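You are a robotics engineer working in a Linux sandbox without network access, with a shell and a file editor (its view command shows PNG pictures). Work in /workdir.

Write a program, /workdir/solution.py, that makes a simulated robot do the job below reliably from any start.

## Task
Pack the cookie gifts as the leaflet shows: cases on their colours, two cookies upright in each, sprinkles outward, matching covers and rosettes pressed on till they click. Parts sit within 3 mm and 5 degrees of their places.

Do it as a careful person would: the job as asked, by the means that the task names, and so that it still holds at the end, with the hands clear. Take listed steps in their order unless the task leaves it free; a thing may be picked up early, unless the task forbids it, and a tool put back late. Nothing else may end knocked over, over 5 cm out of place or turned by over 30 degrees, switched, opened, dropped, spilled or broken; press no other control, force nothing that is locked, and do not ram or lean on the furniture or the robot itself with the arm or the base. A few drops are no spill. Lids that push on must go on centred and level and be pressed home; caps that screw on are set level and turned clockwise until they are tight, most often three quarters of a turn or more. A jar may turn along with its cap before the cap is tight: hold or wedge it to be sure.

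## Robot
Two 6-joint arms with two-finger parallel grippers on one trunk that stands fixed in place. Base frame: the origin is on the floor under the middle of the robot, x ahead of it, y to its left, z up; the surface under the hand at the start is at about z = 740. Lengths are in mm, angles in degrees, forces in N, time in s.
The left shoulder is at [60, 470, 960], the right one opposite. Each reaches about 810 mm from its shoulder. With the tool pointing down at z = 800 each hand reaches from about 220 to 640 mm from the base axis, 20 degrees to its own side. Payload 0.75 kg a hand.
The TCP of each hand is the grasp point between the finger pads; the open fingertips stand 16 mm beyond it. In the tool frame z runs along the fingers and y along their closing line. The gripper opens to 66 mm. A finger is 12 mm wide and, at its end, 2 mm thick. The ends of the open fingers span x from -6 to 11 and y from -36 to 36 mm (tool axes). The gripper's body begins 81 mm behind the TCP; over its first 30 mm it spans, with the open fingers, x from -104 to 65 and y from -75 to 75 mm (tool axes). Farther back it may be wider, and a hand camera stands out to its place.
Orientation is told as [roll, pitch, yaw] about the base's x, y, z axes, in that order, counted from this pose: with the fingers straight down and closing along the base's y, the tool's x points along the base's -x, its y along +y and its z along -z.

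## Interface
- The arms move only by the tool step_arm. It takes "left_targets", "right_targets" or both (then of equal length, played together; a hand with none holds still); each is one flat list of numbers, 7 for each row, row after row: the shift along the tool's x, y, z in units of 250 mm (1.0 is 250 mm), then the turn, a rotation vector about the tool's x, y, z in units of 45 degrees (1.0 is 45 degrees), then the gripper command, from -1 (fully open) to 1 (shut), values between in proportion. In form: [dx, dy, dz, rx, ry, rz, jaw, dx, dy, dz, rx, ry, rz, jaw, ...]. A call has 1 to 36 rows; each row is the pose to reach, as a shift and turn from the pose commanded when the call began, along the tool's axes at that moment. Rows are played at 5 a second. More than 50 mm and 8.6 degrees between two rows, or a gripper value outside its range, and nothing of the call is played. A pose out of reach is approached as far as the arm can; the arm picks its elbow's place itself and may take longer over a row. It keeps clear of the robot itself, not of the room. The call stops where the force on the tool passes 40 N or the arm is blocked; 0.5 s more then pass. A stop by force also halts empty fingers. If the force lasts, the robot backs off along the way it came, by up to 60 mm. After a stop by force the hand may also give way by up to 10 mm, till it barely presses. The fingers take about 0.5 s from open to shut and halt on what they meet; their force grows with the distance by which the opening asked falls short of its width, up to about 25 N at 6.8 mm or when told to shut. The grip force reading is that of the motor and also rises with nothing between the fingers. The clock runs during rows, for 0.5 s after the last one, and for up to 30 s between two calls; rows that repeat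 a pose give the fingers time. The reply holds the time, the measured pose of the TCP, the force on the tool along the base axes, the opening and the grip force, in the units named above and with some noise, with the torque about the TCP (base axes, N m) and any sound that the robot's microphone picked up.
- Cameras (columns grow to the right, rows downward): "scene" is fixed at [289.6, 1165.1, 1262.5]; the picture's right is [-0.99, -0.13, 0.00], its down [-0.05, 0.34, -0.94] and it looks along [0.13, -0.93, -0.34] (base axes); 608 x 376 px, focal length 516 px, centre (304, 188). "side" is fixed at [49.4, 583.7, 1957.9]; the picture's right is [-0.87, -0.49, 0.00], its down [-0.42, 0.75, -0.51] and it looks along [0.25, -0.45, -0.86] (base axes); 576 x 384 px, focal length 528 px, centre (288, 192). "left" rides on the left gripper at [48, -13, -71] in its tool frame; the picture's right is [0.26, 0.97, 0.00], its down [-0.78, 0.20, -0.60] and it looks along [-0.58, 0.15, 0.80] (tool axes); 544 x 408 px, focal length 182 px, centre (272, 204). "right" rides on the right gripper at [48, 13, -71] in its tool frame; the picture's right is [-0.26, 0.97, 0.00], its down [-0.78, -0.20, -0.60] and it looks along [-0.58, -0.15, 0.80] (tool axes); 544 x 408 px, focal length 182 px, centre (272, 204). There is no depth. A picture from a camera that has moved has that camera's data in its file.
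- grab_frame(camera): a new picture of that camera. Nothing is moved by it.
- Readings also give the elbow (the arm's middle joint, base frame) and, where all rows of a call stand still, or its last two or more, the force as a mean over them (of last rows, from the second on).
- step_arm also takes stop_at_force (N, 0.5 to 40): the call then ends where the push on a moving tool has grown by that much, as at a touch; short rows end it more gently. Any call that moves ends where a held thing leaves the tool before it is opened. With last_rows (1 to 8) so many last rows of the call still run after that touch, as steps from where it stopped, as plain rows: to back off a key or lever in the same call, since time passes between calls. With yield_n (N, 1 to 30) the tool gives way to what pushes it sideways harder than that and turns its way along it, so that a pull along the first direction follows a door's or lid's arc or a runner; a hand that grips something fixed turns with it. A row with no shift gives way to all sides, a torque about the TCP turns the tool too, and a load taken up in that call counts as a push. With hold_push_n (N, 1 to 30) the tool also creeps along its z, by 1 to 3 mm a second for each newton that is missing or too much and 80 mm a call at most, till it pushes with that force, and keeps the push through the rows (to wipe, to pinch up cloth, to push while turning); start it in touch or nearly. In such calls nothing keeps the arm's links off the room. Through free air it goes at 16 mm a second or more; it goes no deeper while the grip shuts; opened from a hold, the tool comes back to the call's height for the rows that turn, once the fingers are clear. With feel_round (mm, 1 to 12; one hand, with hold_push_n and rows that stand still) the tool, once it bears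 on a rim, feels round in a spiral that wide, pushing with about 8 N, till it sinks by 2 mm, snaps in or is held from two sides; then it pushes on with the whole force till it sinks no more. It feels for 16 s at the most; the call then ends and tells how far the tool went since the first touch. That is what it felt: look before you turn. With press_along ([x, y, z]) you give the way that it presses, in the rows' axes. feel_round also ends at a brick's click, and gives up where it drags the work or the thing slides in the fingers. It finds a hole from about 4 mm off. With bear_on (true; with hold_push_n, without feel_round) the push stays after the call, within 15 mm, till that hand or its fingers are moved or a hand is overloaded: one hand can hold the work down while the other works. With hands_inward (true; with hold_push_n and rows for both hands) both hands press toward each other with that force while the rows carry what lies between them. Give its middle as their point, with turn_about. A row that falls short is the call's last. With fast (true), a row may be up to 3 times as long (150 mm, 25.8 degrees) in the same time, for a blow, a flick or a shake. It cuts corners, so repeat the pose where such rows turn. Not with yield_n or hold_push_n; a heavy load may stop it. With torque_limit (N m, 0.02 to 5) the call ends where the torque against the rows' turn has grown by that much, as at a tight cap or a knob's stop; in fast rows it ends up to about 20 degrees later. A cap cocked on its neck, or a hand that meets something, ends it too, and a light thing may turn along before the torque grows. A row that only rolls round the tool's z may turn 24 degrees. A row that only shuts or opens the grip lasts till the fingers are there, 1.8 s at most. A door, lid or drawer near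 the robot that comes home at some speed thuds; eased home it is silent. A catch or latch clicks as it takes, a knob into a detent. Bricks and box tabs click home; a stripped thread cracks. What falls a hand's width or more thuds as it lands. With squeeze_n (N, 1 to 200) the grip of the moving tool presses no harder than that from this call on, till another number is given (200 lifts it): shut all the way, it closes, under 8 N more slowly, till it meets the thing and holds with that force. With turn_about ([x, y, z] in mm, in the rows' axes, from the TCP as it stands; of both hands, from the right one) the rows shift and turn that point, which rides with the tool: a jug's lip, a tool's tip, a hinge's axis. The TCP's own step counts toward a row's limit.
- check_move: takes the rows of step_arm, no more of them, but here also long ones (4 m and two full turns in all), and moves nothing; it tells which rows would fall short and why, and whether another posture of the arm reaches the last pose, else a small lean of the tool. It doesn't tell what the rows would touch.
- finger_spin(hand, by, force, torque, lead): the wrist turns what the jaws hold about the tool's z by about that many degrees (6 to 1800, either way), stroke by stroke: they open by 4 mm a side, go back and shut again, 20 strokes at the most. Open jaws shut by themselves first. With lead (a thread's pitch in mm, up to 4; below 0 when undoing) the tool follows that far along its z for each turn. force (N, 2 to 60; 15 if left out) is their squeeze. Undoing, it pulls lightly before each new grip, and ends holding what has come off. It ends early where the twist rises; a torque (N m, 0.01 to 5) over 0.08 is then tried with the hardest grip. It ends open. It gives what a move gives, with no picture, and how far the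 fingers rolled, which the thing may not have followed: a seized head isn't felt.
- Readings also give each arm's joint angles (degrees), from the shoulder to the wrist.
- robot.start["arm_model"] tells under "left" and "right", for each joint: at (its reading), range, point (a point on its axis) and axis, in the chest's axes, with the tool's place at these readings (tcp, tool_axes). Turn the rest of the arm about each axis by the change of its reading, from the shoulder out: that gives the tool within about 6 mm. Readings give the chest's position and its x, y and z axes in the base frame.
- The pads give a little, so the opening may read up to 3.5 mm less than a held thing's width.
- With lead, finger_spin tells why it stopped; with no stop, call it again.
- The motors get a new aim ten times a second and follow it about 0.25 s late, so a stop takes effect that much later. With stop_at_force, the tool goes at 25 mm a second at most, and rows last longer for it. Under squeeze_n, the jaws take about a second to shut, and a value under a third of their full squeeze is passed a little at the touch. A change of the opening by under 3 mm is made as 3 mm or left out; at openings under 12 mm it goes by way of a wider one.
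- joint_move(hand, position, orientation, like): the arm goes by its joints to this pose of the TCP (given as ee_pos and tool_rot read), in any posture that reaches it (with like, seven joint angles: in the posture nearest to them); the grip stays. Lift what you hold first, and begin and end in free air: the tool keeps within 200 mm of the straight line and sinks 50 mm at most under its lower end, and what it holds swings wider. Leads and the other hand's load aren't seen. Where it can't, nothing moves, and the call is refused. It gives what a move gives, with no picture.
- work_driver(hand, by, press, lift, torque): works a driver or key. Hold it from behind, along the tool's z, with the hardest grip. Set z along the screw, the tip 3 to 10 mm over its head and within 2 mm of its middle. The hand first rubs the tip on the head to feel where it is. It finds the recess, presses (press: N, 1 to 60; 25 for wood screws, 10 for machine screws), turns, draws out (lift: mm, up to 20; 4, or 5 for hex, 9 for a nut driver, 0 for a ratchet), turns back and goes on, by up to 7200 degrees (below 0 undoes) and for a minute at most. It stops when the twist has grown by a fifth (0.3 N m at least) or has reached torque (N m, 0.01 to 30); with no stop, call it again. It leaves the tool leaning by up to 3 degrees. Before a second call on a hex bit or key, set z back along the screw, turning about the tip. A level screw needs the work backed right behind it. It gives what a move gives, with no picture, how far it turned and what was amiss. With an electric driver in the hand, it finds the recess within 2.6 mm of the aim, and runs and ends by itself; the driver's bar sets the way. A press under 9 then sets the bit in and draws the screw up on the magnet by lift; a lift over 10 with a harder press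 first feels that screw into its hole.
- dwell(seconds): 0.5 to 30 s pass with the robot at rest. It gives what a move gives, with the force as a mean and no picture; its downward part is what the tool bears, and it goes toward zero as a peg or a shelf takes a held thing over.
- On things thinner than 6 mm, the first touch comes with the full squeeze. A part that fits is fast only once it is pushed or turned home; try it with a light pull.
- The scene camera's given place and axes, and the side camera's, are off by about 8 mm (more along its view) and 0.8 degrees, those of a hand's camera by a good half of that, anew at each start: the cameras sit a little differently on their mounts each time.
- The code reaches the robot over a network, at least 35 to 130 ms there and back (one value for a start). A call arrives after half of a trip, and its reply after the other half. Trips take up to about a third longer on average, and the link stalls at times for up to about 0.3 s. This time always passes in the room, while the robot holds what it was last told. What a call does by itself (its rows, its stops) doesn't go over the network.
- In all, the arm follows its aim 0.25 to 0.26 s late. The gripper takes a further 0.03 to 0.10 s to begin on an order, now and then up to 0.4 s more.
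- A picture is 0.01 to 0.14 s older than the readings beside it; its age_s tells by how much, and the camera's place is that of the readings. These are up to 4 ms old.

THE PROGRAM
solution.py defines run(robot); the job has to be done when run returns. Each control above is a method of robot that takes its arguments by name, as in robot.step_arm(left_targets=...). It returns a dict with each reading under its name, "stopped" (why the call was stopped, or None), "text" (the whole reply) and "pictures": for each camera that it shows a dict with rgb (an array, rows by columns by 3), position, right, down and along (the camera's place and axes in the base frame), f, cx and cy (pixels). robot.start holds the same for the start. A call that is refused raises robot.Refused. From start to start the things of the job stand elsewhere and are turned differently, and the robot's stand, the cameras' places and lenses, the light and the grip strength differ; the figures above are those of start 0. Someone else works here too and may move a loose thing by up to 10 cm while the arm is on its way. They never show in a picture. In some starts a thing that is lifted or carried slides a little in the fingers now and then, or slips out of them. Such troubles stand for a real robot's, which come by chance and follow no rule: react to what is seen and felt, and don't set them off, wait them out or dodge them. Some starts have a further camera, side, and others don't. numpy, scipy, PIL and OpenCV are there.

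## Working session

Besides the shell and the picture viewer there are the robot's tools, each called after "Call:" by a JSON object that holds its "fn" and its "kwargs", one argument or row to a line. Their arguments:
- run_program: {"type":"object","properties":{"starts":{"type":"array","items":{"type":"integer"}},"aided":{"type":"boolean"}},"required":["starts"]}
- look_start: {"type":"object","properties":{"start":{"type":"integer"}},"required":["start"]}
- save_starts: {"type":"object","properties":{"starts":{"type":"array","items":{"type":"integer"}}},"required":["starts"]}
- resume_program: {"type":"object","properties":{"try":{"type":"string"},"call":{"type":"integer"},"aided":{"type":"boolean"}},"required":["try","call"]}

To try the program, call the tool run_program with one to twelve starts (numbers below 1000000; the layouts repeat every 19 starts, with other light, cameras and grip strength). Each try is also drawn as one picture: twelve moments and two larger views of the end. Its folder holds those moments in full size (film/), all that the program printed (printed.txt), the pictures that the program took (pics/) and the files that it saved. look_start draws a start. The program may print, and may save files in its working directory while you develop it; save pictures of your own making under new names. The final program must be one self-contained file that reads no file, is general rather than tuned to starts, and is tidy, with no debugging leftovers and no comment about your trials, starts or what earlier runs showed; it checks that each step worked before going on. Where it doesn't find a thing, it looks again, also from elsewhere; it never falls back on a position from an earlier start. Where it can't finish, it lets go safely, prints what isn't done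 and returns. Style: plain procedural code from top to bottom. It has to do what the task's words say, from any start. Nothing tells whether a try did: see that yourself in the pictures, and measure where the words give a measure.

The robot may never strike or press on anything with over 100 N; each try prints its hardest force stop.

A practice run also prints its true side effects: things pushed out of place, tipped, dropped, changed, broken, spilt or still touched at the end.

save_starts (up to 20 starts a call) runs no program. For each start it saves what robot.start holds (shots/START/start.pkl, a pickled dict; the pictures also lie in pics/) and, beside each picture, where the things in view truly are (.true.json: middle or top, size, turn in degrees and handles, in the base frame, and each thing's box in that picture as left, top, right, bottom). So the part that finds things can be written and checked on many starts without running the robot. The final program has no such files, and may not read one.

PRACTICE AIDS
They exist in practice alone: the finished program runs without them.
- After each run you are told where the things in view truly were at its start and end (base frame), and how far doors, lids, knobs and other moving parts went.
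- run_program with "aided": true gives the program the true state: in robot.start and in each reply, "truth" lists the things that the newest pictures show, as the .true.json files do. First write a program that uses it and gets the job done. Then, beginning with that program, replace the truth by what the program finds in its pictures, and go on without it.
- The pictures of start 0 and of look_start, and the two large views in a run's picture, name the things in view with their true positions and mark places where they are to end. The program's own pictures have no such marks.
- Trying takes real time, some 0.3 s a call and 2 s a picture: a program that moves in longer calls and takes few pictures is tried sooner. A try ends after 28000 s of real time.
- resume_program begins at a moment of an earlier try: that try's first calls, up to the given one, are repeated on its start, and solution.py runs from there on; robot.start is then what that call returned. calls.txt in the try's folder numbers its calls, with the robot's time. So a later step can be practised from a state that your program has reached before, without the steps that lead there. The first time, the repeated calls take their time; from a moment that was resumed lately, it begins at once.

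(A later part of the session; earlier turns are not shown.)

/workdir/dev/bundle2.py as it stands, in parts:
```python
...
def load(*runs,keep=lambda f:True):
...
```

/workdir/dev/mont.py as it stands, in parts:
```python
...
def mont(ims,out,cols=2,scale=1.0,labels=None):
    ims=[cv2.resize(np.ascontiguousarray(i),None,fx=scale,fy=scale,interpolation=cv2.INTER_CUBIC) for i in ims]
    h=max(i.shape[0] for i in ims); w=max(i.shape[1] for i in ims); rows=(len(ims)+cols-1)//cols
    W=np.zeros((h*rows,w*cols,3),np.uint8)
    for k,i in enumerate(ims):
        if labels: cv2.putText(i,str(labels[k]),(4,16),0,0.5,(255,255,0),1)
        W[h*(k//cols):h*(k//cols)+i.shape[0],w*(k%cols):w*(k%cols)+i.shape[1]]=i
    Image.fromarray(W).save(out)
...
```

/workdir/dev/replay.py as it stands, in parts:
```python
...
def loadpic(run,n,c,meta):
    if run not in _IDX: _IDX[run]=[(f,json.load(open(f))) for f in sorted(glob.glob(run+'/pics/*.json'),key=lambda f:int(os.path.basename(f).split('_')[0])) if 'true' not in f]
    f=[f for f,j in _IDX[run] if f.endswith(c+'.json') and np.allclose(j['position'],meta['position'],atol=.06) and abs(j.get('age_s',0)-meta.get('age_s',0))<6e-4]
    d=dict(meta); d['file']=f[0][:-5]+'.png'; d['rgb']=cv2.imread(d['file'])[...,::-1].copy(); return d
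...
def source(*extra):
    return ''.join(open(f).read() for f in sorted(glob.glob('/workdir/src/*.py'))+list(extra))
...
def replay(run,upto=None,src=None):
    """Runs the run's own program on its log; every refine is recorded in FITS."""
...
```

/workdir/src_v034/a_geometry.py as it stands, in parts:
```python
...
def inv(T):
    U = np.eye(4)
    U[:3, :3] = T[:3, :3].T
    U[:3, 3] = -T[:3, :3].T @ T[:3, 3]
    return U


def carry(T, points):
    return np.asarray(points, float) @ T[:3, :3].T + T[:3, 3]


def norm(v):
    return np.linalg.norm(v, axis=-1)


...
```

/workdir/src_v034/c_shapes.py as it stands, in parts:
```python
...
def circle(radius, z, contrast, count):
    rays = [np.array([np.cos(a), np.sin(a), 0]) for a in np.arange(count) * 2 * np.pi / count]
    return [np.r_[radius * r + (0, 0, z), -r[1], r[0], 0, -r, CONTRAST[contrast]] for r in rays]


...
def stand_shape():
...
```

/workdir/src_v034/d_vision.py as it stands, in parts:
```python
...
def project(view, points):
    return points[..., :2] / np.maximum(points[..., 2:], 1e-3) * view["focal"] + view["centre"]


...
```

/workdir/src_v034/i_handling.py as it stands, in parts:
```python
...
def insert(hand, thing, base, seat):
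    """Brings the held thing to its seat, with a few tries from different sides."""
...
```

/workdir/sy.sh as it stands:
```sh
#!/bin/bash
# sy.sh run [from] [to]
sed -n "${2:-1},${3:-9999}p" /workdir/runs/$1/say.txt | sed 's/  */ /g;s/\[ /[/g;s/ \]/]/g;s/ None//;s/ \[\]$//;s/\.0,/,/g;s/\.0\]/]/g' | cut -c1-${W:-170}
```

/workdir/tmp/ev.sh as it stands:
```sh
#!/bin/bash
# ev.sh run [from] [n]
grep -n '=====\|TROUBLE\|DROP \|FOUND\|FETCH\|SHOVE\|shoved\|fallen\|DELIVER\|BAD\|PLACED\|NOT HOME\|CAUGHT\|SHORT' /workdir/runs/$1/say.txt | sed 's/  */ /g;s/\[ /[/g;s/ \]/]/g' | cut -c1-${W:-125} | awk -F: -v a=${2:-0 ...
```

View /workdir/runs/035_start64/film.png

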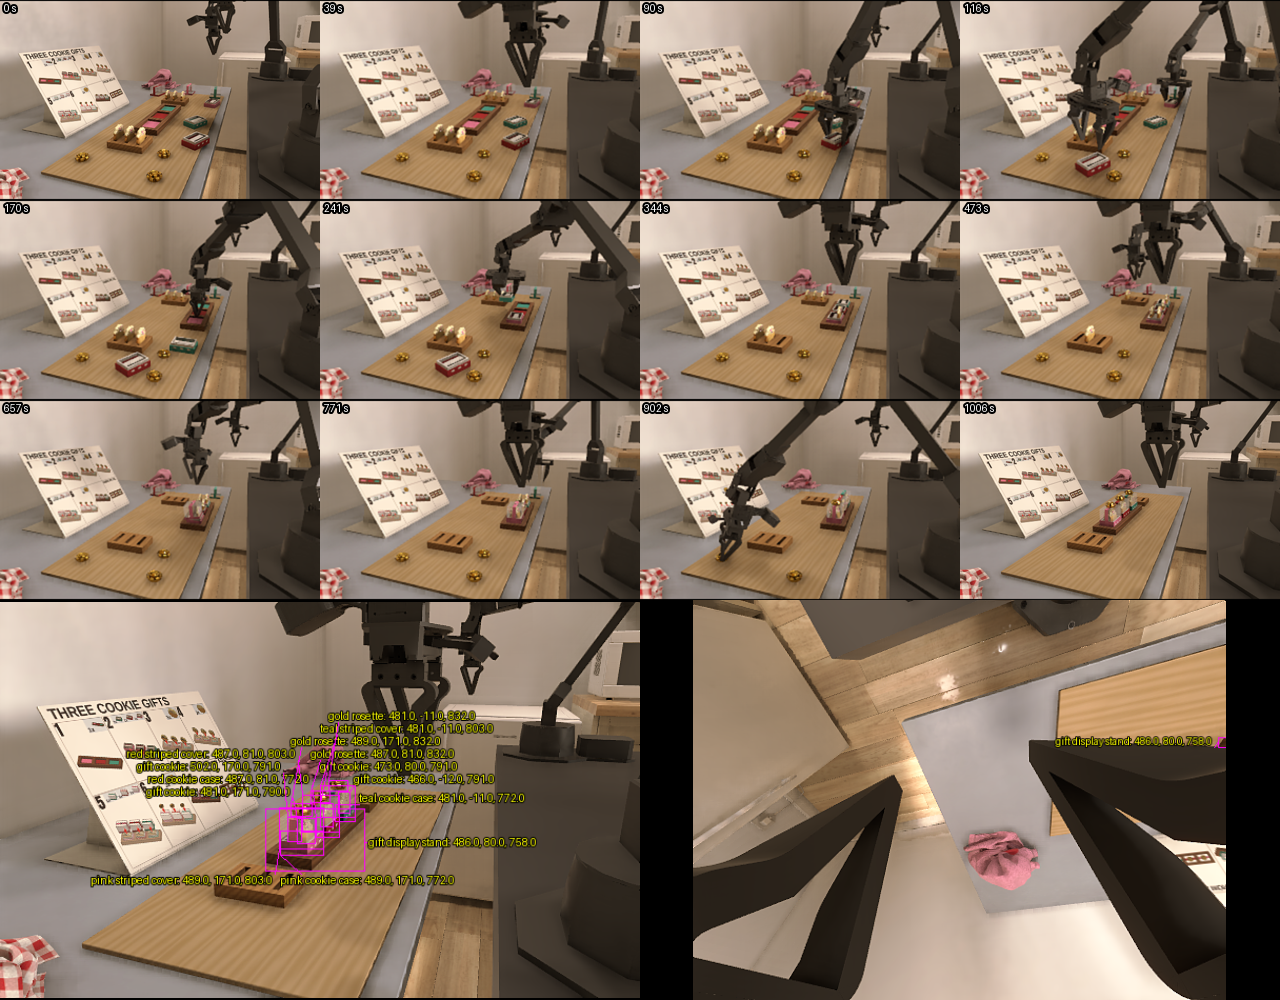

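```bash
cd /workdir && cat > tmp/end.py <<'EOF'
# usage: end.py  < text with "truly, at the end" lines
import sys,re,numpy as np
def check(line):
    T=[(n.strip(),np.array([float(x),float(y),float(z)]),float(t)) for n,x,y,z,t in re.findall(r'([a-z ]+) middle \[([-\d.]+), ([-\d.]+), ([-\d.]+)\], turned ([-\d.]+)',line)]
    out=[]
    for n,p,t in T:
        if 'case' in n:
            c,s=np.cos(np.radians(t)),np.sin(np.radians(t))
            r=[]
            for m,q,u in T:
                if 'cookie'==m.split()[-1] and np.linalg.norm((q-p)[:2])<30:
                    d=q-p; r.append('(%.1f %.1f z%d)'%(c*d[0]+s*d[1],abs(-s*d[0]+c*d[1]),q[2]))
            out.append(n.split()[0]+' '+' '.join(r))
    return ' | '.join(out)
for l in sys.stdin:
    if 'middle' in l: print(l.split(':')[0][:8], check(l))
EOF
python tmp/end.py <<'EOF'
57: pink cookie case middle [474.0, 75.0, 772.0], turned 94.0 degrees; gift cookie middle [460.0, 73.0, 791.0], turned -86.0 degrees; gift cookie middle [473.0, -111.0, 791.0], turned -86.0 degrees; red cookie case middle [480.0, -18.0, 772.0], turned -86.0 degrees; gift cookie middle [466.0, -19.0, 791.0], turned -86.0 degrees; gift cookie middle [494.0, -17.0, 791.0], turned 94.0 degrees; teal cookie case middle [487.0, -109.0, 772.0], turned -86.0 degrees; gift cookie middle [487.0, 77.0, 791.0], turned 94.0 degrees; gift cookie middle [500.0, -108.0, 791.0], turned 93.0
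58: pink cookie case middle [571.0, 11.0, 772.0], turned 111.0 degrees; gift cookie middle [499.0, 180.0, 790.0], turned -69.0 degrees; gift cookie middle [557.0, 8.0, 791.0], turned -70.0 degrees; red cookie case middle [539.0, 97.0, 772.0], turned 111.0 degrees; gift cookie middle [550.0, 102.0, 791.0], turned 111.0 degrees; gift cookie middle [527.0, 92.0, 791.0], turned -69.0 degrees; teal cookie case middle [507.0, 185.0, 772.0], turned 111.0 degrees; gift cookie middle [520.0, 187.0, 791.0], turned 111.0 degrees; gift cookie middle [582.0, 18.0, 791.0], turned 111.0
60: pink cookie case middle [481.0, 24.0, 772.0], turned -87.0 degrees; gift cookie middle [467.0, 21.0, 791.0], turned -88.0 degrees; gift cookie middle [476.0, -159.0, 790.0], turned -87.0 degrees; red cookie case middle [487.0, -69.0, 772.0], turned -87.0 degrees; gift cookie middle [473.0, -71.0, 790.0], turned -88.0 degrees; gift cookie middle [501.0, -68.0, 791.0], turned 93.0 degrees; teal cookie case middle [489.0, -160.0, 772.0], turned 92.0 degrees; gift cookie middle [494.0, 22.0, 791.0], turned 93.0 degrees; gift cookie middle [504.0, -157.0, 790.0], turned 92.0
61: pink cookie case middle [501.0, -37.0, 772.0], turned 78.0 degrees; gift cookie middle [531.0, 48.0, 791.0], turned 78.0 degrees; gift cookie middle [486.0, -35.0, 791.0], turned -101.0 degrees; red cookie case middle [519.0, 53.0, 772.0], turned 78.0 degrees; gift cookie middle [525.0, 147.0, 791.0], turned -101.0 degrees; gift cookie middle [511.0, 53.0, 790.0], turned -102.0 degrees; teal cookie case middle [539.0, 145.0, 772.0], turned -101.0 degrees; gift cookie middle [553.0, 142.0, 791.0], turned 80.0 degrees; gift cookie middle [513.0, -38.0, 791.0], turned 79.0
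EOF
for s in 58 60 61 63 64; do echo "--- $s"; W=110 tmp/ev.sh 035_start$s | grep -v DELIVER | grep -A40 '===== 3 ' | head -40 | grep -v 'FETCH\|=====' | head -24; done
```

```text
57 pink (-1.0 14.1 z791) (1.1 13.1 z791) | red (0.0 14.0 z791) (-0.0 14.0 z791) | teal (1.0 14.1 z791) (-0.1 13.0 z791)
58 pink (2.2 14.1 z791) (2.6 12.8 z791) | red (0.7 12.1 z791) (-0.4 13.0 z791) | teal (-1.8 9.3 z790) (-2.8 12.9 z791)
60 pink (2.3 14.1 z791) (2.7 12.9 z791) | red (1.3 14.1 z790) (-0.3 14.0 z791) | teal (1.5 13.0 z790) (2.5 15.1 z790)
61 pink (-1.2 15.1 z791) (1.5 11.9 z791) | red (-2.4 12.8 z791) (-1.7 7.8 z790) | teal (0.7 14.1 z791) (0.3 14.3 z791)
--- 58
121:[196] PLACED cookie 3 [0.5 1.5 -0.1 0.4 0.1 -0.2] share 0.71 col 0.68 n 232
147:[235] PLACED cookie 6 [-0.3 -0.1 1.8 -0.7 -1.3 1.1] share 0.69 col 0.58 n 214
170:[267] PLACED cookie 2 [0.6 0.3 0.4 0.5 -0.3 -0.4] share 0.66 col 0.66 n 225
190:[299] PLACED cookie 1 [-0. 0.5 0.6 1.4 -1.7 0.1] share 0.81 col 0.87 n 263
210:[326] PLACED cookie 4 [-0.1 0.8 -0.1 1.6 -1.8 1.] share 0.77 col 0.87 n 212
228:[351] fit red case [0.1 0.2 -0. 0. 0. -0.] share 0.50 col 0.53 n 214 BAD
230:[354] PLACED cookie 5 [0. -0.1 -0.5 0.9 -0.9 0.7] share 0.78 col 0.93 n 211
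246:[380] PLACED pink cover [-0.5 0.5 1.2 0.8 1. -0.] share 0.74 col 0.96 n 104
258:[399] fit teal case [0. 0. 0. 0. 0. 0.] share 0.00 col 0.00 n 0 BAD
263:[403] fit teal case [0. 0. 0. 0. 0. 0.] share 0.00 col 0.00 n 0 BAD
265:[403] NOT HOME
269:[411] fit teal case [0. 0. 0. 0. 0. 0.] share 0.00 col 0.00 n 0 BAD
280:[421] fit teal case [0. 0. 0. 0. 0. 0.] share 0.00 col 0.00 n 0 BAD
282:[421] NOT HOME
286:[431] fit teal case [0. 0. 0. 0. 0. 0.] share 0.00 col 0.00 n 0 BAD
289:[437] fit teal case [0. 0. 0. 0. 0. 0.] share 0.00 col 0.00 n 0 BAD
292:[440] fit teal case [0. 0. 0. 0. 0. 0.] share 0.00 col 0.00 n 0 BAD
297:[444] fit teal case [0. 0. 0. 0. 0. 0.] share 0.00 col 0.00 n 0 BAD
299:[444] NOT HOME
302:[447] TROUBLE a pose is out of reach 
312:[471] fit teal case [-5. -3.6 -2.1 0. -0. -73.] share 0.45 col 0.56 n 242 BAD
314:[471] TROUBLE the teal case has moved 
324:[493] fit teal case [-1.1 -0.5 -0.1 -0. 0. -77.7] share 0.42 col 0.51 n 300 BAD
325:[493] fit stand [3.3 -0.2 -1.8 -0. -0. -175.9] share 0.25 col 0.62 n 628 BAD
--- 60
115:[191] PLACED cookie 6 [-0.9 0.4 1.4 -1.3 -0.2 -1.] share 0.54 col 0.74 n 196
135:[218] PLACED cookie 3 [-0.7 0.5 0.6 0.6 -0.4 0.1] share 0.73 col 0.77 n 211
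155:[248] PLACED cookie 5 [-0.5 0.3 2.6 -0.5 -0.8 1.3] share 0.67 col 0.76 n 227
179:[285] fit pink case [0.1 -0.1 -0. -0. -0. -0.] share 0.55 col 0.43 n 191 BAD
181:[288] PLACED cookie 4 [-0.8 -0.1 1.3 1.1 -1. 0.9] share 0.74 col 0.61 n 253
201:[319] PLACED cookie 1 [-0.5 1.5 0.5 0.7 -1.5 0.1] share 0.64 col 0.74 n 213
224:[350] PLACED cookie 2 [0.5 1.1 0.5 0. 0.1 -0.] share 0.67 col 0.67 n 224
243:[387] fit pink case [0. 0. 0. 0. 0. 0.] share 0.00 col 0.00 n 0 BAD
254:[397] fit pink case [0. 0. 0. 0. 0. 0.] share 0.00 col 0.00 n 0 BAD
256:[397] NOT HOME
258:[400] fit pink case [0. 0. 0. 0. 0. 0.] share 0.00 col 0.00 n 0 BAD
261:[408] fit pink case [0. 0. 0. 0. 0. 0.] share 0.00 col 0.00 n 0 BAD
266:[416] PLACED pink cover [0.4 0.1 2.5 0.3 0.7 0.6] share 0.84 col 0.99 n 62
289:[446] fit teal case [0. 0. 0. 0. 0. 0.] share 0.00 col 0.00 n 0 BAD
291:[446] NOT HOME
295:[453] fit teal case [0. 0. 0. 0. 0. 0.] share 0.00 col 0.00 n 0 BAD
306:[463] fit teal case [0. 0. 0. 0. 0. 0.] share 0.00 col 0.00 n 0 BAD
308:[467] PLACED teal cover [0.1 -0.1 1.4 -0.2 -0.9 -0.] share 0.74 col 0.90 n 62
318:[481] TROUBLE the teal cover does not click 
320:[493] fallen flat 1.60 any 1.79 tilt 6 [349. -94. 781.]
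338:[532] fit teal case [0.1 -0. 0. 0. 0. 0.] share 0.54 col 0.50 n 26 BAD
341:[538] fit teal case [-0. -0. -0. 0. -0. 0.] share 0.42 col 0.50 n 26 BAD
352:[548] fit teal case [0. 0. 0. 0. 0. 0.] share 0.00 col 0.00 n 0 BAD
354:[548] NOT HOME
--- 61
118:[202] PLACED cookie 3 [-0. 1.3 1.2 0.1 0.5 0.8] share 0.75 col 0.87 n 162
127:[217] TROUBLE stopped in row 5 (left hand): the held thing left the tool; the commanded pose is now the me
153:[264] PLACED cookie 5 [-0.2 -0.2 0.5 -0.9 -1.1 1.5] share 0.77 col 0.77 n 253
182:[317] PLACED cookie 2 [0.1 1.4 0.8 0.2 0.2 -0.3] share 0.66 col 0.87 n 208
205:[357] PLACED cookie 1 [-0.2 -0.1 -0.7 0.8 -0.6 -0.1] share 0.80 col 0.76 n 199
226:[388] fit teal case [0.1 0.2 -0. 0. -0. -0.] share 0.71 col 0.26 n 185 BAD
228:[391] PLACED cookie 4 [0.1 0.4 0.6 0.8 1.5 -0.] share 0.65 col 0.37 n 271
242:[413] fit red case [-0.1 0.3 -0.1 0. 0. -0.] share 0.40 col 0.40 n 221 BAD
246:[415] fit red case [-0.3 0.2 -0. 0. 0. -0.] share 0.52 col 0.31 n 181 BAD
248:[418] PLACED cookie 6 [1.1 -0.9 0.5 -0.2 0.6 0.3] share 0.79 col 0.39 n 218
249:[418] fit red case [-0.6 -0.6 -0.5 -0. 0. 0.5] share 0.61 col 0.38 n 579 BAD
264:[442] PLACED pink cover [0.9 -0.1 2.9 0.6 -0.9 -0.6] share 0.87 col 0.98 n 104
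276:[466] fit teal case [0. 0. 0. 0. 0. 0.] share 0.00 col 0.00 n 0 BAD
281:[474] PLACED teal cover [-0.1 -0.2 1. 0.2 0.3 -0.2] share 1.00 col 0.99 n 62
287:[493] TROUBLE the fingers missed the red cover snap
288:[504] fallen flat 1.87 any 0.00 tilt 7 [668. -300. 746.]
304:[539] fit red case [-0.6 -0.7 -1.1 0. -0. 0.] share 0.60 col 0.43 n 184 BAD
311:[555] PLACED red cover [-0.3 -0.2 -0.1 -0.2 1.4 0.3] share 0.67 col 0.99 n 99
330:[583] PLACED rosette 1 [0.1 0.3 -0.3 0.2 0.1 -0.2] share 0.91 col 0.74 n 78
350:[617] PLACED rosette 3 [0.3 0.8 -0.9 -0.3 -0.1 -0.1] share 0.91 col 0.88 n 82
355:[622] fit rosette 2 [-7.6 -13.9 0.9 0. 0. -4.1] share 0.12 col 0.40 n 78 BAD
357:[622] TROUBLE the rosette 2 has moved snap
376:[654] PLACED rosette 2 [0.5 0.6 -2. -0.5 0.5 -0.2] share 0.82 col 0.89 n 78
--- 63
121:[212] PLACED cookie 3 [0.3 -1.2 -0.6 -1.5 1.4 -0.5] share 0.51 col 0.77 n 164
141:[239] PLACED cookie 6 [0.4 0.6 0.3 0. 0. 0.6] share 0.69 col 0.70 n 155
161:[267] PLACED cookie 2 [-0.2 0.4 0.8 0.1 0.9 0.1] share 0.70 col 0.81 n 156
175:[292] fit pink case [-0. -0.2 -0. -0. -0. -0.] share 0.54 col 0.48 n 241 BAD
188:[306] fit pink case [0. 0.1 0.1 -0. -0. -0.] share 0.57 col 0.42 n 205 BAD
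190:[309] PLACED cookie 1 [-0.9 1.5 0.7 2.1 -0.3 0.7] share 0.70 col 0.61 n 200
213:[341] PLACED cookie 4 [-0. 0.3 -0.3 0.9 1.8 -0.6] share 0.71 col 0.68 n 212
233:[368] PLACED cookie 5 [-0.6 -0.6 0.8 0.1 -0.9 0.8] share 0.72 col 0.58 n 148
245:[390] fit pink case [0. 0. 0. 0. 0. 0.] share 0.00 col 0.00 n 0 BAD
248:[395] fit pink case [0. 0. 0. 0. 0. 0.] share 0.00 col 0.00 n 0 BAD
251:[401] PLACED pink cover [-0.8 -0.3 2.2 -0.2 -0.4 -0.4] share 0.92 col 0.99 n 62
273:[443] PLACED teal cover [0.6 -0.7 1.6 -0.2 -0.4 0.4] share 0.90 col 0.99 n 104
285:[463] fit red case [0. -0. 0. -0. 0. 0.] share 0.24 col 0.12 n 17 BAD
296:[473] fit red case [-0. -0. -0. 0. 0. 0.] share 0.93 col 0.12 n 14 BAD
298:[477] PLACED red cover [0.9 0.5 3.1 -0.1 4.9 1.1] share 0.93 col 0.99 n 104
308:[491] TROUBLE the red cover does not click 
310:[503] fallen flat 1.59 any 1.81 tilt 6 [351. 4. 781.]
328:[545] fit red case [0. 0. 0. 0. 0. 0.] share 0.00 col 0.00 n 0 BAD
332:[552] PLACED red cover [0. -0.2 1.4 0.1 -0.5 1.2] share 1.00 col 0.99 n 62
351:[582] PLACED rosette 1 [0.7 -0.5 -0.4 0.6 -0.1 -0.] share 0.94 col 0.94 n 78
373:[618] PLACED rosette 2 [0.3 0.3 1.1 -0.5 -0.5 -0.4] share 0.90 col 0.77 n 82
395:[653] PLACED rosette 3 [-0.3 0.1 0. -0.1 -2. 0.7] share 0.75 col 0.84 n 81
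--- 64
127:[215] PLACED cookie 6 [-1.3 0.5 1. -0.4 0.1 -0.4] share 0.54 col 0.88 n 218
147:[242] PLACED cookie 3 [0.3 0.9 0.7 -0.8 0.7 0.1] share 0.62 col 0.83 n 228
167:[271] PLACED cookie 2 [0.1 0.8 1.1 -0.1 1.1 0.2] share 0.63 col 0.84 n 216
187:[301] PLACED cookie 4 [-1.2 -0.4 0.8 1.2 1.3 0.] share 0.74 col 0.81 n 238
207:[333] PLACED cookie 1 [-0.4 1.1 0.2 0.9 -1.4 -0.1] share 0.67 col 0.78 n 210
227:[367] PLACED cookie 5 [1.1 0.1 -0.4 1.3 -0.4 0.] share 0.77 col 0.71 n 211
239:[387] fit pink case [0. 0. 0. 0. 0. 0.] share 0.00 col 0.00 n 0 BAD
250:[397] fit pink case [0. 0. 0. 0. 0. 0.] share 0.00 col 0.00 n 0 BAD
252:[401] PLACED pink cover [0.7 -0.5 -0.5 0.8 0.7 -0.1] share 0.13 col 0.89 n 62
262:[415] TROUBLE the pink cover does not click 
264:[427] fallen flat 1.72 any 1.63 tilt 18 [345. 95. 782.]
273:[442] fit pink case [-0.6 0.1 0.3 0. 0. 3.] share 0.47 col 0.52 n 378 BAD
274:[442] fit stand [-0. -0.4 -1.9 -0. -0. 0.1] share 0.52 col 0.52 n 623 BAD
275:[442] fit stand [-0. -0.4 -1.9 -0. -0. 0.1] share 0.52 col 0.52 n 623 BAD
278:[455] fit pink case [3.8 1.5 0.8 0. 0. 1.1] share 0.55 col 0.46 n 336 BAD
283:[460] TROUBLE the pink cover sits askew in the fingers 
293:[483] fit pink case [0.1 0.8 -0.2 -0. 0. -2.2] share 0.53 col 0.47 n 369 BAD
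299:[493] PLACED pink cover [-1.4 0.1 2.3 0.5 0.8 0.3] share 0.85 col 0.98 n 104
314:[517] fit teal case [-0. 0. -0. 0. 0. 0.] share 0.00 col 0.50 n 18 BAD
319:[525] PLACED teal cover [-0.2 0.2 1.6 0.2 1.4 -0.6] share 0.94 col 0.99 n 66
331:[546] fit red case [0. 0. 0. 0. 0. 0.] share 0.00 col 0.00 n 0 BAD
337:[555] PLACED red cover [-0.5 0.1 -1.5 -0.7 -0.5 -0.2] share 0.68 col 0.90 n 62
358:[587] PLACED rosette 2 [0.1 -0. -0.1 -0.5 -0.2 0.7] share 0.91 col 0.83 n 78
380:[622] PLACED rosette 1 [0.2 -0.2 -1.1 -0.1 -0.5 0.5] share 0.49 col 0.78 n 82
```

```bash
cd /workdir && W=150 ./sy.sh 035_start58 232 345
```

```text
[354] ===== 9 cover pink
[354] DELIVER pink cover right lean 0 cost 1
[358] fit pink cover [-0.6 -0.3 0. 0. 0. 0.1] share 0.72 col 0.96 n 104 
[360] fit pink cover [-0. -0. -0.7 0. 0. 0.1] share 0.73 col 0.98 n 104 
[363] closed 48.0 14.7
[365] held [0.4 0.2 -0.3 -0. -0.4 0.1] share 0.77 col 0.93 n 104 w 47.8
[366] lookouts 20 [390, 318, 284]
[368] held [-0.1 0.1 -6.2 -0. 0.5 0.] share 0.88 col 0.98 n 104 w 47.8
[368] fit pink case [1.3 1.1 1.2 0. 0. 0.1] share 0.66 col 0.78 n 387 
[373] held [0.1 0.1 -0. -0. -0.1 0.] share 0.88 col 0.97 n 104 w 50.0
[373] fit pink case [0. -0. 0. 0. -0. -0.] share 0.88 col 0.88 n 26 
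[373] OFF [0.1 0.5 12.5 -0. -0.3 0.] [0.1 0.5 12.5 -0. -0.3 0.]
[375] press 4 [0.3 0.9 1.9] 
[376] press 8 [0.2 1. 1.4] snap
[380] PLACED pink cover [-0.5 0.5 1.2 0.8 1. -0.] share 0.74 col 0.96 n 104
[380] fit pink case [0.9 -0.1 2.3 -0. 0. 0.1] share 0.77 col 0.97 n 120 
[380] ===== 10 cover teal
[380] DELIVER teal cover right lean 24 cost 29
[383] fit teal cover [-0.1 -0.2 -1. 0. 0. 0.1] share 1.00 col 0.95 n 62 
[385] fit teal cover [0.1 -0.1 -0.2 0. 0. 0.] share 1.00 col 0.95 n 62 
[388] closed 48.0 13.8
[390] held [0.7 0.2 -0.2 -0. -0.3 0.1] share 0.95 col 0.92 n 62 w 47.8
[391] lookouts 13 [185, 170, 123]
[393] held [0.2 0.2 0.1 -0. -0.1 0.1] share 0.98 col 0.98 n 62 w 47.8
[393] fit teal case [-0.2 3.3 -0.7 -0. 0. 4.1] share 0.61 col 0.62 n 245 
[399] held [-0.1 0.2 0.1 -0. 0.1 0.] share 0.98 col 0.95 n 62 w 50.0
[399] fit teal case [0. 0. 0. 0. 0. 0.] share 0.00 col 0.00 n 0 BAD
[399] OFF [-0.3 0.5 13.5 0. 0.2 -0.1] [-0.3 0.5 13.5 0. 0.2 -0.1]
[401] press 4 [1.3 2.5 7.] 
[402] press 8 [1.4 2.5 6.9] 
[403] held [0.4 0.3 -0.4 -0.1 -1.4 0.] share 0.90 col 0.92 n 62 w 50.0
[403] fit teal case [0. 0. 0. 0. 0. 0.] share 0.00 col 0.00 n 0 BAD
[403] OFF [-2.7 1.9 6.7 -0. -0. -0.9] [-2.7 1.9 6.7 -0. -0. -0.9]
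[403] NOT HOME
[406] held [0.5 0.3 0.4 -0.1 -0.6 0.] share 0.98 col 0.89 n 62 w 50.0
[406] fit teal case [4.7 -1.9 -0.1 0. -0. -6.] share 0.66 col 0.51 n 114 
[411] held [0. 0.3 -0. -0.1 -0. 0.] share 0.97 col 0.92 n 62 w 50.0
[411] fit teal case [0. 0. 0. 0. 0. 0.] share 0.00 col 0.00 n 0 BAD
[411] OFF [0.5 -0. 11.5 -0.2 -0.1 -0.1] [0.5 -0. 11.5 -0.2 -0.1 -0.1]
[413] press 4 [1.2 0.4 3.6] 
[414] press 8 [1.5 0.7 3.6] 
[415] press 12 [1.5 0.9 3.4] 
[416] press 16 [1.5 0.9 3.2] 
[417] press 20 [1.6 1.1 3.1] 
[418] press 24 [1.7 1.3 2.9] 
[419] press 28 [1. 1.1 0.3] 
[420] press 32 [0.8 0.1 -1.4] 
[421] held [-4.1 -0. 4.1 0. 7.6 0.1] share 0.89 col 0.98 n 62 w 50.2
[421] fit teal case [0. 0. 0. 0. 0. 0.] share 0.00 col 0.00 n 0 BAD
[421] OFF [-4.4 0.6 2.8 -0.2 7.9 -0.3] [-4.4 0.6 2.8 -0.2 7.9 -0.3]
[421] NOT HOME
[424] held [0.3 -0. 0.7 0. -0.4 0.2] share 0.89 col 0.99 n 62 w 50.2
[424] fit teal case [-1. 7. 0.6 0. -0. 2.1] share 1.00 col 0.88 n 26 
[431] held [1.2 0. 0.6 -0. -1.5 0.2] share 0.97 col 0.92 n 62 w 50.2
[431] fit teal case [0. 0. 0. 0. 0. 0.] share 0.00 col 0.00 n 0 BAD
[431] OFF [1.7 -0.4 14.3 -0.2 -1.9 0.2] [1.7 -0.4 14.3 -0.2 -1.9 0.2]
[437] held [0.2 0.1 0.2 -0. -0.3 0.2] share 0.97 col 0.97 n 62 w 50.2
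[437] fit teal case [0. 0. 0. 0. 0. 0.] share 0.00 col 0.00 n 0 BAD
[437] OFF [0.7 0.6 11.1 0.1 -0.4 -0.1] [0.7 0.6 11.1 0.1 -0.4 -0.1]
[440] held [0. 0.1 0. -0. -0. 0.2] share 0.97 col 0.98 n 62 w 50.2
[440] fit teal case [0. 0. 0. 0. 0. 0.] share 0.00 col 0.00 n 0 BAD
[440] OFF [-0.1 -0.2 10.6 -0. -0. 0.] [-0.1 -0.2 10.6 -0. -0. 0.]
[442] press 4 [1.1 2.6 7.] 
[443] press 8 [1.2 2.9 6.8] 
[444] held [0.3 0.2 0.1 -0. -1. 0.2] share 0.97 col 0.97 n 62 w 50.2
[444] fit teal case [0. 0. 0. 0. 0. 0.] share 0.00 col 0.00 n 0 BAD
[444] OFF [-3.1 1.6 7. -0.1 0.1 -0.2] [-3.1 1.6 7. -0.1 0.1 -0.2]
[444] NOT HOME
[447] held [0.6 0.1 -6.4 -0. -1.7 -0.] share 0.95 col 0.97 n 62 w 50.2
[447] fit teal case [-3.5 -1.4 -0.1 -0. -0. 78.5] share 0.80 col 0.70 n 49 
[447] TROUBLE a pose is out of reach 
[449] held [1.4 0.2 -6.9 -0. -2.2 -0.] share 0.97 col 0.93 n 62 w 50.2
[454] fit teal cover [0.4 -0.2 1.9 0. -0. 0.1] share 0.98 col 0.96 n 62 
[456] DELIVER teal cover left lean 28 cost 43
[460] fit teal cover [2.1 -0.5 0.6 0. 0. -0.1] share 1.00 col 0.96 n 62 
[462] fit teal cover [0.5 0.1 -0.5 0. 0. -0.] share 1.00 col 0.99 n 62 
[466] closed 48.0 14.5
[468] held [0.2 0.3 0.2 -0.1 -0. 0.1] share 1.00 col 0.99 n 62 w 47.8
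[469] lookouts 14 [266, 176, 116]
[471] held [-0.1 0.3 -0.1 -0.1 0.1 0.1] share 0.97 col 0.97 n 62 w 47.8
[471] fit teal case [-5. -3.6 -2.1 0. -0. -73.] share 0.45 col 0.56 n 242 BAD
[471] fit stand [-2.5 6.2 -1.6 0. 0. 179.9] share 0.60 col 0.59 n 592 
[471] TROUBLE the teal case has moved 
[473] held [-0.2 0.3 0.1 -0.1 0.3 0.2] share 1.00 col 0.94 n 62 w 47.8
[478] fit teal cover [0.1 -0.7 2. -0. 0. 0.2] share 1.00 col 0.95 n 62 
[480] DELIVER teal cover left lean 24 cost 42
[483] fit teal cover [-0.7 -0.4 -1.8 -0. 0. 0.] share 0.91 col 0.99 n 104 
[485] fit teal cover [-0.2 0.3 -0.4 -0. 0. -0.] share 0.92 col 0.99 n 104 
[488] closed 48.0 14.9
[490] held [0.5 0. 0.9 0. 0.1 0.] share 0.92 col 0.92 n 104 w 47.8
[491] lookouts 10 [270, 254, 211]
[493] held [0.2 0. 0.1 0. -0.1 0.1] share 0.95 col 0.92 n 104 w 47.8
[493] fit teal case [-1.1 -0.5 -0.1 -0. 0. -77.7] share 0.42 col 0.51 n 300 BAD
[493] fit stand [3.3 -0.2 -1.8 -0. -0. -175.9] share 0.25 col 0.62 n 628 BAD
[493] fit stand [46.6 72.4 -0.3 0. 0. 108.5] share 0.17 col 0.68 n 89 BAD
[503] fit stand [-3.2 0.5 0.8 0. 0. 179.5] share 0.53 col 0.55 n 1996 
[503] TROUBLE the teal case has moved 
[506] held [-0.9 0.1 -7.5 -0. -1.3 0.1] share 0.92 col 0.93 n 104 w 47.8
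[511] fit teal cover [-0.3 0.1 0.5 -0. 0. -0.2] share 0.99 col 0.99 n 104 
[513] DELIVER teal cover left lean 0 cost 5
[517] fit teal cover [0.9 -0.1 0.2 0. 0. 0.4] share 0.87 col 0.99 n 104 
[519] fit teal cover [-0.3 -0.3 0.3 0. 0. -0.2] share 0.84 col 0.99 n 104 
[522] closed 47.8 15.6
[524] held [-0. 0. 0.1 -0. -0.8 -0.1] share 0.88 col 0.99 n 104 w 47.8
[525] lookouts 20 [301, 298, 254]
[527] held [-0.4 -0. 0.1 0. 0.5 -0.1] share 0.84 col 0.99 n 104 w 47.8
[527] fit teal case [-1.6 -1.4 -1.7 -0. 0. -78.6] share 0.60 col 0.63 n 505 
[534] held [0.5 -0. -0.1 -0. -0.5 -0.] share 0.80 col 0.99 n 104 w 50.0
[534] fit teal case [0.1 0. 0. 0. 0. 0.] share 0.54 col 0.88 n 26 
[534] OFF [0.6 -0.8 11.8 -0.1 -0.6 0.1] [0.6 -0.8 11.7 -0.1 -0.6 0.1]
[537] held [0. -0. 0. -0. 0. -0.] share 0.82 col 0.99 n 104 w 50.0
[537] fit teal case [-0. -0. -0. 0. 0. 0.] share 0.73 col 0.50 n 26 
[537] OFF [-0.4 0. 10.8 -0.2 0.3 0.] [-0.4 0.1 10.8 -0.2 0.3 0.]
[539] press 4 [0.8 -0.8 3.3] 
```

```bash
cd /workdir && ls runs/035_start58/pics | head -30 | tr '\n' ' '; cat dev/replay.py | head -60; cat dev/mont.py
```

```text
000_left.json 000_left.png 000_right.json 000_right.png 000_scene.json 000_scene.png 000_side.json 000_side.png 007_left.json 007_left.png 010_left.json 010_left.png 012_left.json 012_left.png 015_left.json 015_left.png 017_left.json 017_left.png 020_left.json 020_left.png 025_right.json 025_right.png 028_right.json 028_right.png 030_right.json 030_right.png 033_right.json 033_right.png 035_right.json 035_right.png import pickle, numpy as np, cv2, glob, sys, os, json
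np.set_printoptions(precision=2,suppress=True,linewidth=200)
class End(BaseException): pass
_IDX={}
def loadpic(run,n,c,meta):
    if run not in _IDX: _IDX[run]=[(f,json.load(open(f))) for f in sorted(glob.glob(run+'/pics/*.json'),key=lambda f:int(os.path.basename(f).split('_')[0])) if 'true' not in f]
    f=[f for f,j in _IDX[run] if f.endswith(c+'.json') and np.allclose(j['position'],meta['position'],atol=.06) and abs(j.get('age_s',0)-meta.get('age_s',0))<6e-4]
    d=dict(meta); d['file']=f[0][:-5]+'.png'; d['rgb']=cv2.imread(d['file'])[...,::-1].copy(); return d
class Fake:
    class Refused(Exception): pass
    def __init__(s,run,hook=None):
        D=pickle.load(open(run+'/log.pkl','rb')); s.run=run; s.log=D['log']; s.n=0; s.hook=hook; s.snap=D['snap']; s.start=dict(D['start'])
        s.base=0
        if os.path.exists(run+'/calls.txt'): s.base=len(open(run+'/calls.txt').read().strip().split('\n'))-len(s.log)
        s.start['pictures']={c:loadpic(run,s.base,c,p) for c,p in s.start['pictures'].items() if c in('left','right') and not s.base}
    def __getattr__(s,name):
        def f(**kw):
            if s.n>=len(s.log): raise End('log ended')
            n,k,r=s.log[s.n]
            if n!=name: raise End(f'call {s.n+1}: {name} instead of {n}')
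            s.n+=1; r=dict(r)
            if 'refused' in r: raise s.Refused(r['refused'])
            r['pictures']={c:loadpic(s.run,s.n+s.base,c,p) for c,p in r['pictures'].items()}
            if s.hook: s.hook(s.n,name,kw,r)
            return r
        return f
def source(*extra):
    return ''.join(open(f).read() for f in sorted(glob.glob('/workdir/src/*.py'))+list(extra))
from PIL import Image
sys.path.insert(0,'/workdir/dev'); from mont import mont
def views_of(run):
    F=Fake(run); start_arms(F); V=[]
    while F.n<len(F.log):
        n,k,r=F.log[F.n]
        if n=='grab_frame': V.append(look(k['camera'])); V[-1]['n']=F.n
        else:
            F.n+=1
            if 'left_width' in r: take_readings(r)
    return F,V
def overlay(view,items,sc=2,mask=False,col=(0,0,255)):
    im=cv2.resize(np.clip(view['image'],0,255).astype(np.uint8),None,fx=sc,fy=sc,interpolation=cv2.INTER_CUBIC)
    if mask: m=cv2.resize(finger_mask(view),None,fx=sc,fy=sc)>.5; im[m,1]=im[m,1]//2+60
    for form,seen,solids in items:
        for u in outline(view,form,seen,solids)[1]: cv2.circle(im,tuple(int(v) for v in np.round((u+.5)*sc*4-2)),4,col,-1,cv2.LINE_AA,2)
    return im
def truth_of(st):
    o={}
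    for f in glob.glob(f'/workdir/shots/{st%19}/pics/*.true.json'):
        for t in json.load(open(f))['things']: o[(t['name'],tuple(t['centre']))]=t
    return list(o.values())
TXT=[]
def say(*a): TXT.append(' '.join(str(x) for x in a))
def snap(tag): pass
def replay(run,upto=None,src=None):
    """Runs the run's own program on its log; every refine is recorded in FITS."""
    global FITS,F
    s=src or open(run+'/solution.py').read().split('# ======== development wrapper')[0]; exec(s,globals()); FITS=[]; F=Fake(run); rf=refine; lk=look; ROBOT['truth']=None
    if upto: F.log=F.log[:upto]
    def refine2(views,thing,oth,*a,**k):
        f=rf(views,thing,oth,*a,**k); FITS.append(dict(n=views[-1].get('n'),views=views,thing=dict(thing),others=[dict(o) for o in oth],fit=f)); return f
import sys,pickle,numpy as np,cv2
from PIL import Image
def mont(ims,out,cols=2,scale=1.0,labels=None):
    ims=[cv2.resize(np.ascontiguousarray(i),None,fx=scale,fy=scale,interpolation=cv2.INTER_CUBIC) for i in ims]
    h=max(i.shape[0] for i in ims); w=max(i.shape[1] for i in ims); rows=(len(ims)+cols-1)//cols
    W=np.zeros((h*rows,w*cols,3),np.uint8)
    for k,i in enumerate(ims):
        if labels: cv2.putText(i,str(labels[k]),(4,16),0,0.5,(255,255,0),1)
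        W[h*(k//cols):h*(k//cols)+i.shape[0],w*(k%cols):w*(k%cols)+i.shape[1]]=i
    Image.fromarray(W).save(out)
if __name__=='__main__':
    L=pickle.load(open(sys.argv[1]+'/log.pkl','rb')); idx=[int(a) for a in sys.argv[2].split(',')]
    sc=float(sys.argv[3]); cols=int(sys.argv[4]); crop=[int(a) for a in sys.argv[5].split(',')] if len(sys.argv)>5 else None
    ims=[list(L[i]['pictures'].values())[0]['rgb'] for i in idx]
    if crop: ims=[i[crop[1]:crop[3],crop[0]:crop[2]] for i in ims]
    mont(ims,'/workdir/tmp/a.png',cols,sc,[f"{i} {L[i]['tag']}" for i in idx])
```

```bash
cd /workdir && sed -n 60,200p dev/replay.py; cat > tmp/fv.py <<'EOF'
# fv.py RUN n1,n2,... [name-filter]: pictures with the best single-view fits logged at these calls
import sys; sys.path.insert(0,'/workdir/dev')
exec(open('/workdir/dev/replay.py').read()); exec(source())
run='/workdir/runs/'+sys.argv[1]; D=pickle.load(open(run+'/log.pkl','rb')); ims=[]; labs=[]
flt=sys.argv[3] if len(sys.argv)>3 else 'case'
def shp(name):
    k=name.split()
    if k[0]=='stand': return stand_shape()
    if k[0] in('cookie','rosette','rack'): return globals()[k[0]+'_shape']()
    return globals()[k[1]+'_shape'](k[0])
for n in map(int,sys.argv[2].split(',')):
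    fs=[f for f in D['fits'] if f['n']==n and flt in f['name']]
    name,kw,r=D['log'][n-1]; c=kw['camera']; p=loadpic(run,n,c,r['pictures'][c])
    sc=2; im=cv2.resize(p['rgb'],None,fx=sc,fy=sc,interpolation=cv2.INTER_CUBIC)
    if fs:
        f=max(fs,key=lambda f:f['score']); cam=f['view']['camera']; v=dict(focal=p['f'],centre=np.array([p['cx'],p['cy']])-.5)
        for T,col in ((fs[0]['start'],(0,255,0)),(f['pose'],(0,0,255))):
            u=project(v,carry(inv(cam)@T,shp(f['name'])['points']))
            for a in u: cv2.circle(im,tuple(int(x) for x in np.round((a+.5)*sc)),1,col,-1)
    y0=int(os.environ.get('Y0',100)); ims.append(im[y0:y0+560,180:940]); labs.append(n)
mont(ims,'/workdir/tmp/a.png',2,1.0,labs)
EOF
python tmp/fv.py 035_start58 393,399,406,424
```

```text
        f=rf(views,thing,oth,*a,**k); FITS.append(dict(n=views[-1].get('n'),views=views,thing=dict(thing),others=[dict(o) for o in oth],fit=f)); return f
    def look2(h): v=lk(h); v['n']=F.n; VIEWS[F.n]=v; return v
    globals().update(refine=refine2,look=look2,VIEWS={})
    try: globals()['run'](F)
    except End as e: print('replay:',e)
    globals().update(refine=rf,look=lk)
def showfit(n,sc=1.4,crop=(0,0,544,300)):
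    v=VIEWS[n]; it=[(f['thing']['shape'],inv(view_camera(v))@f['fit']['pose'],blockers(v,f['others'])) for f in FITS if f['n']==n]
    im=overlay(v,it,sc); c=[int(x*sc) for x in crop]; return im[c[1]:c[3],c[0]:c[2]]
def truth(*a): pass
```

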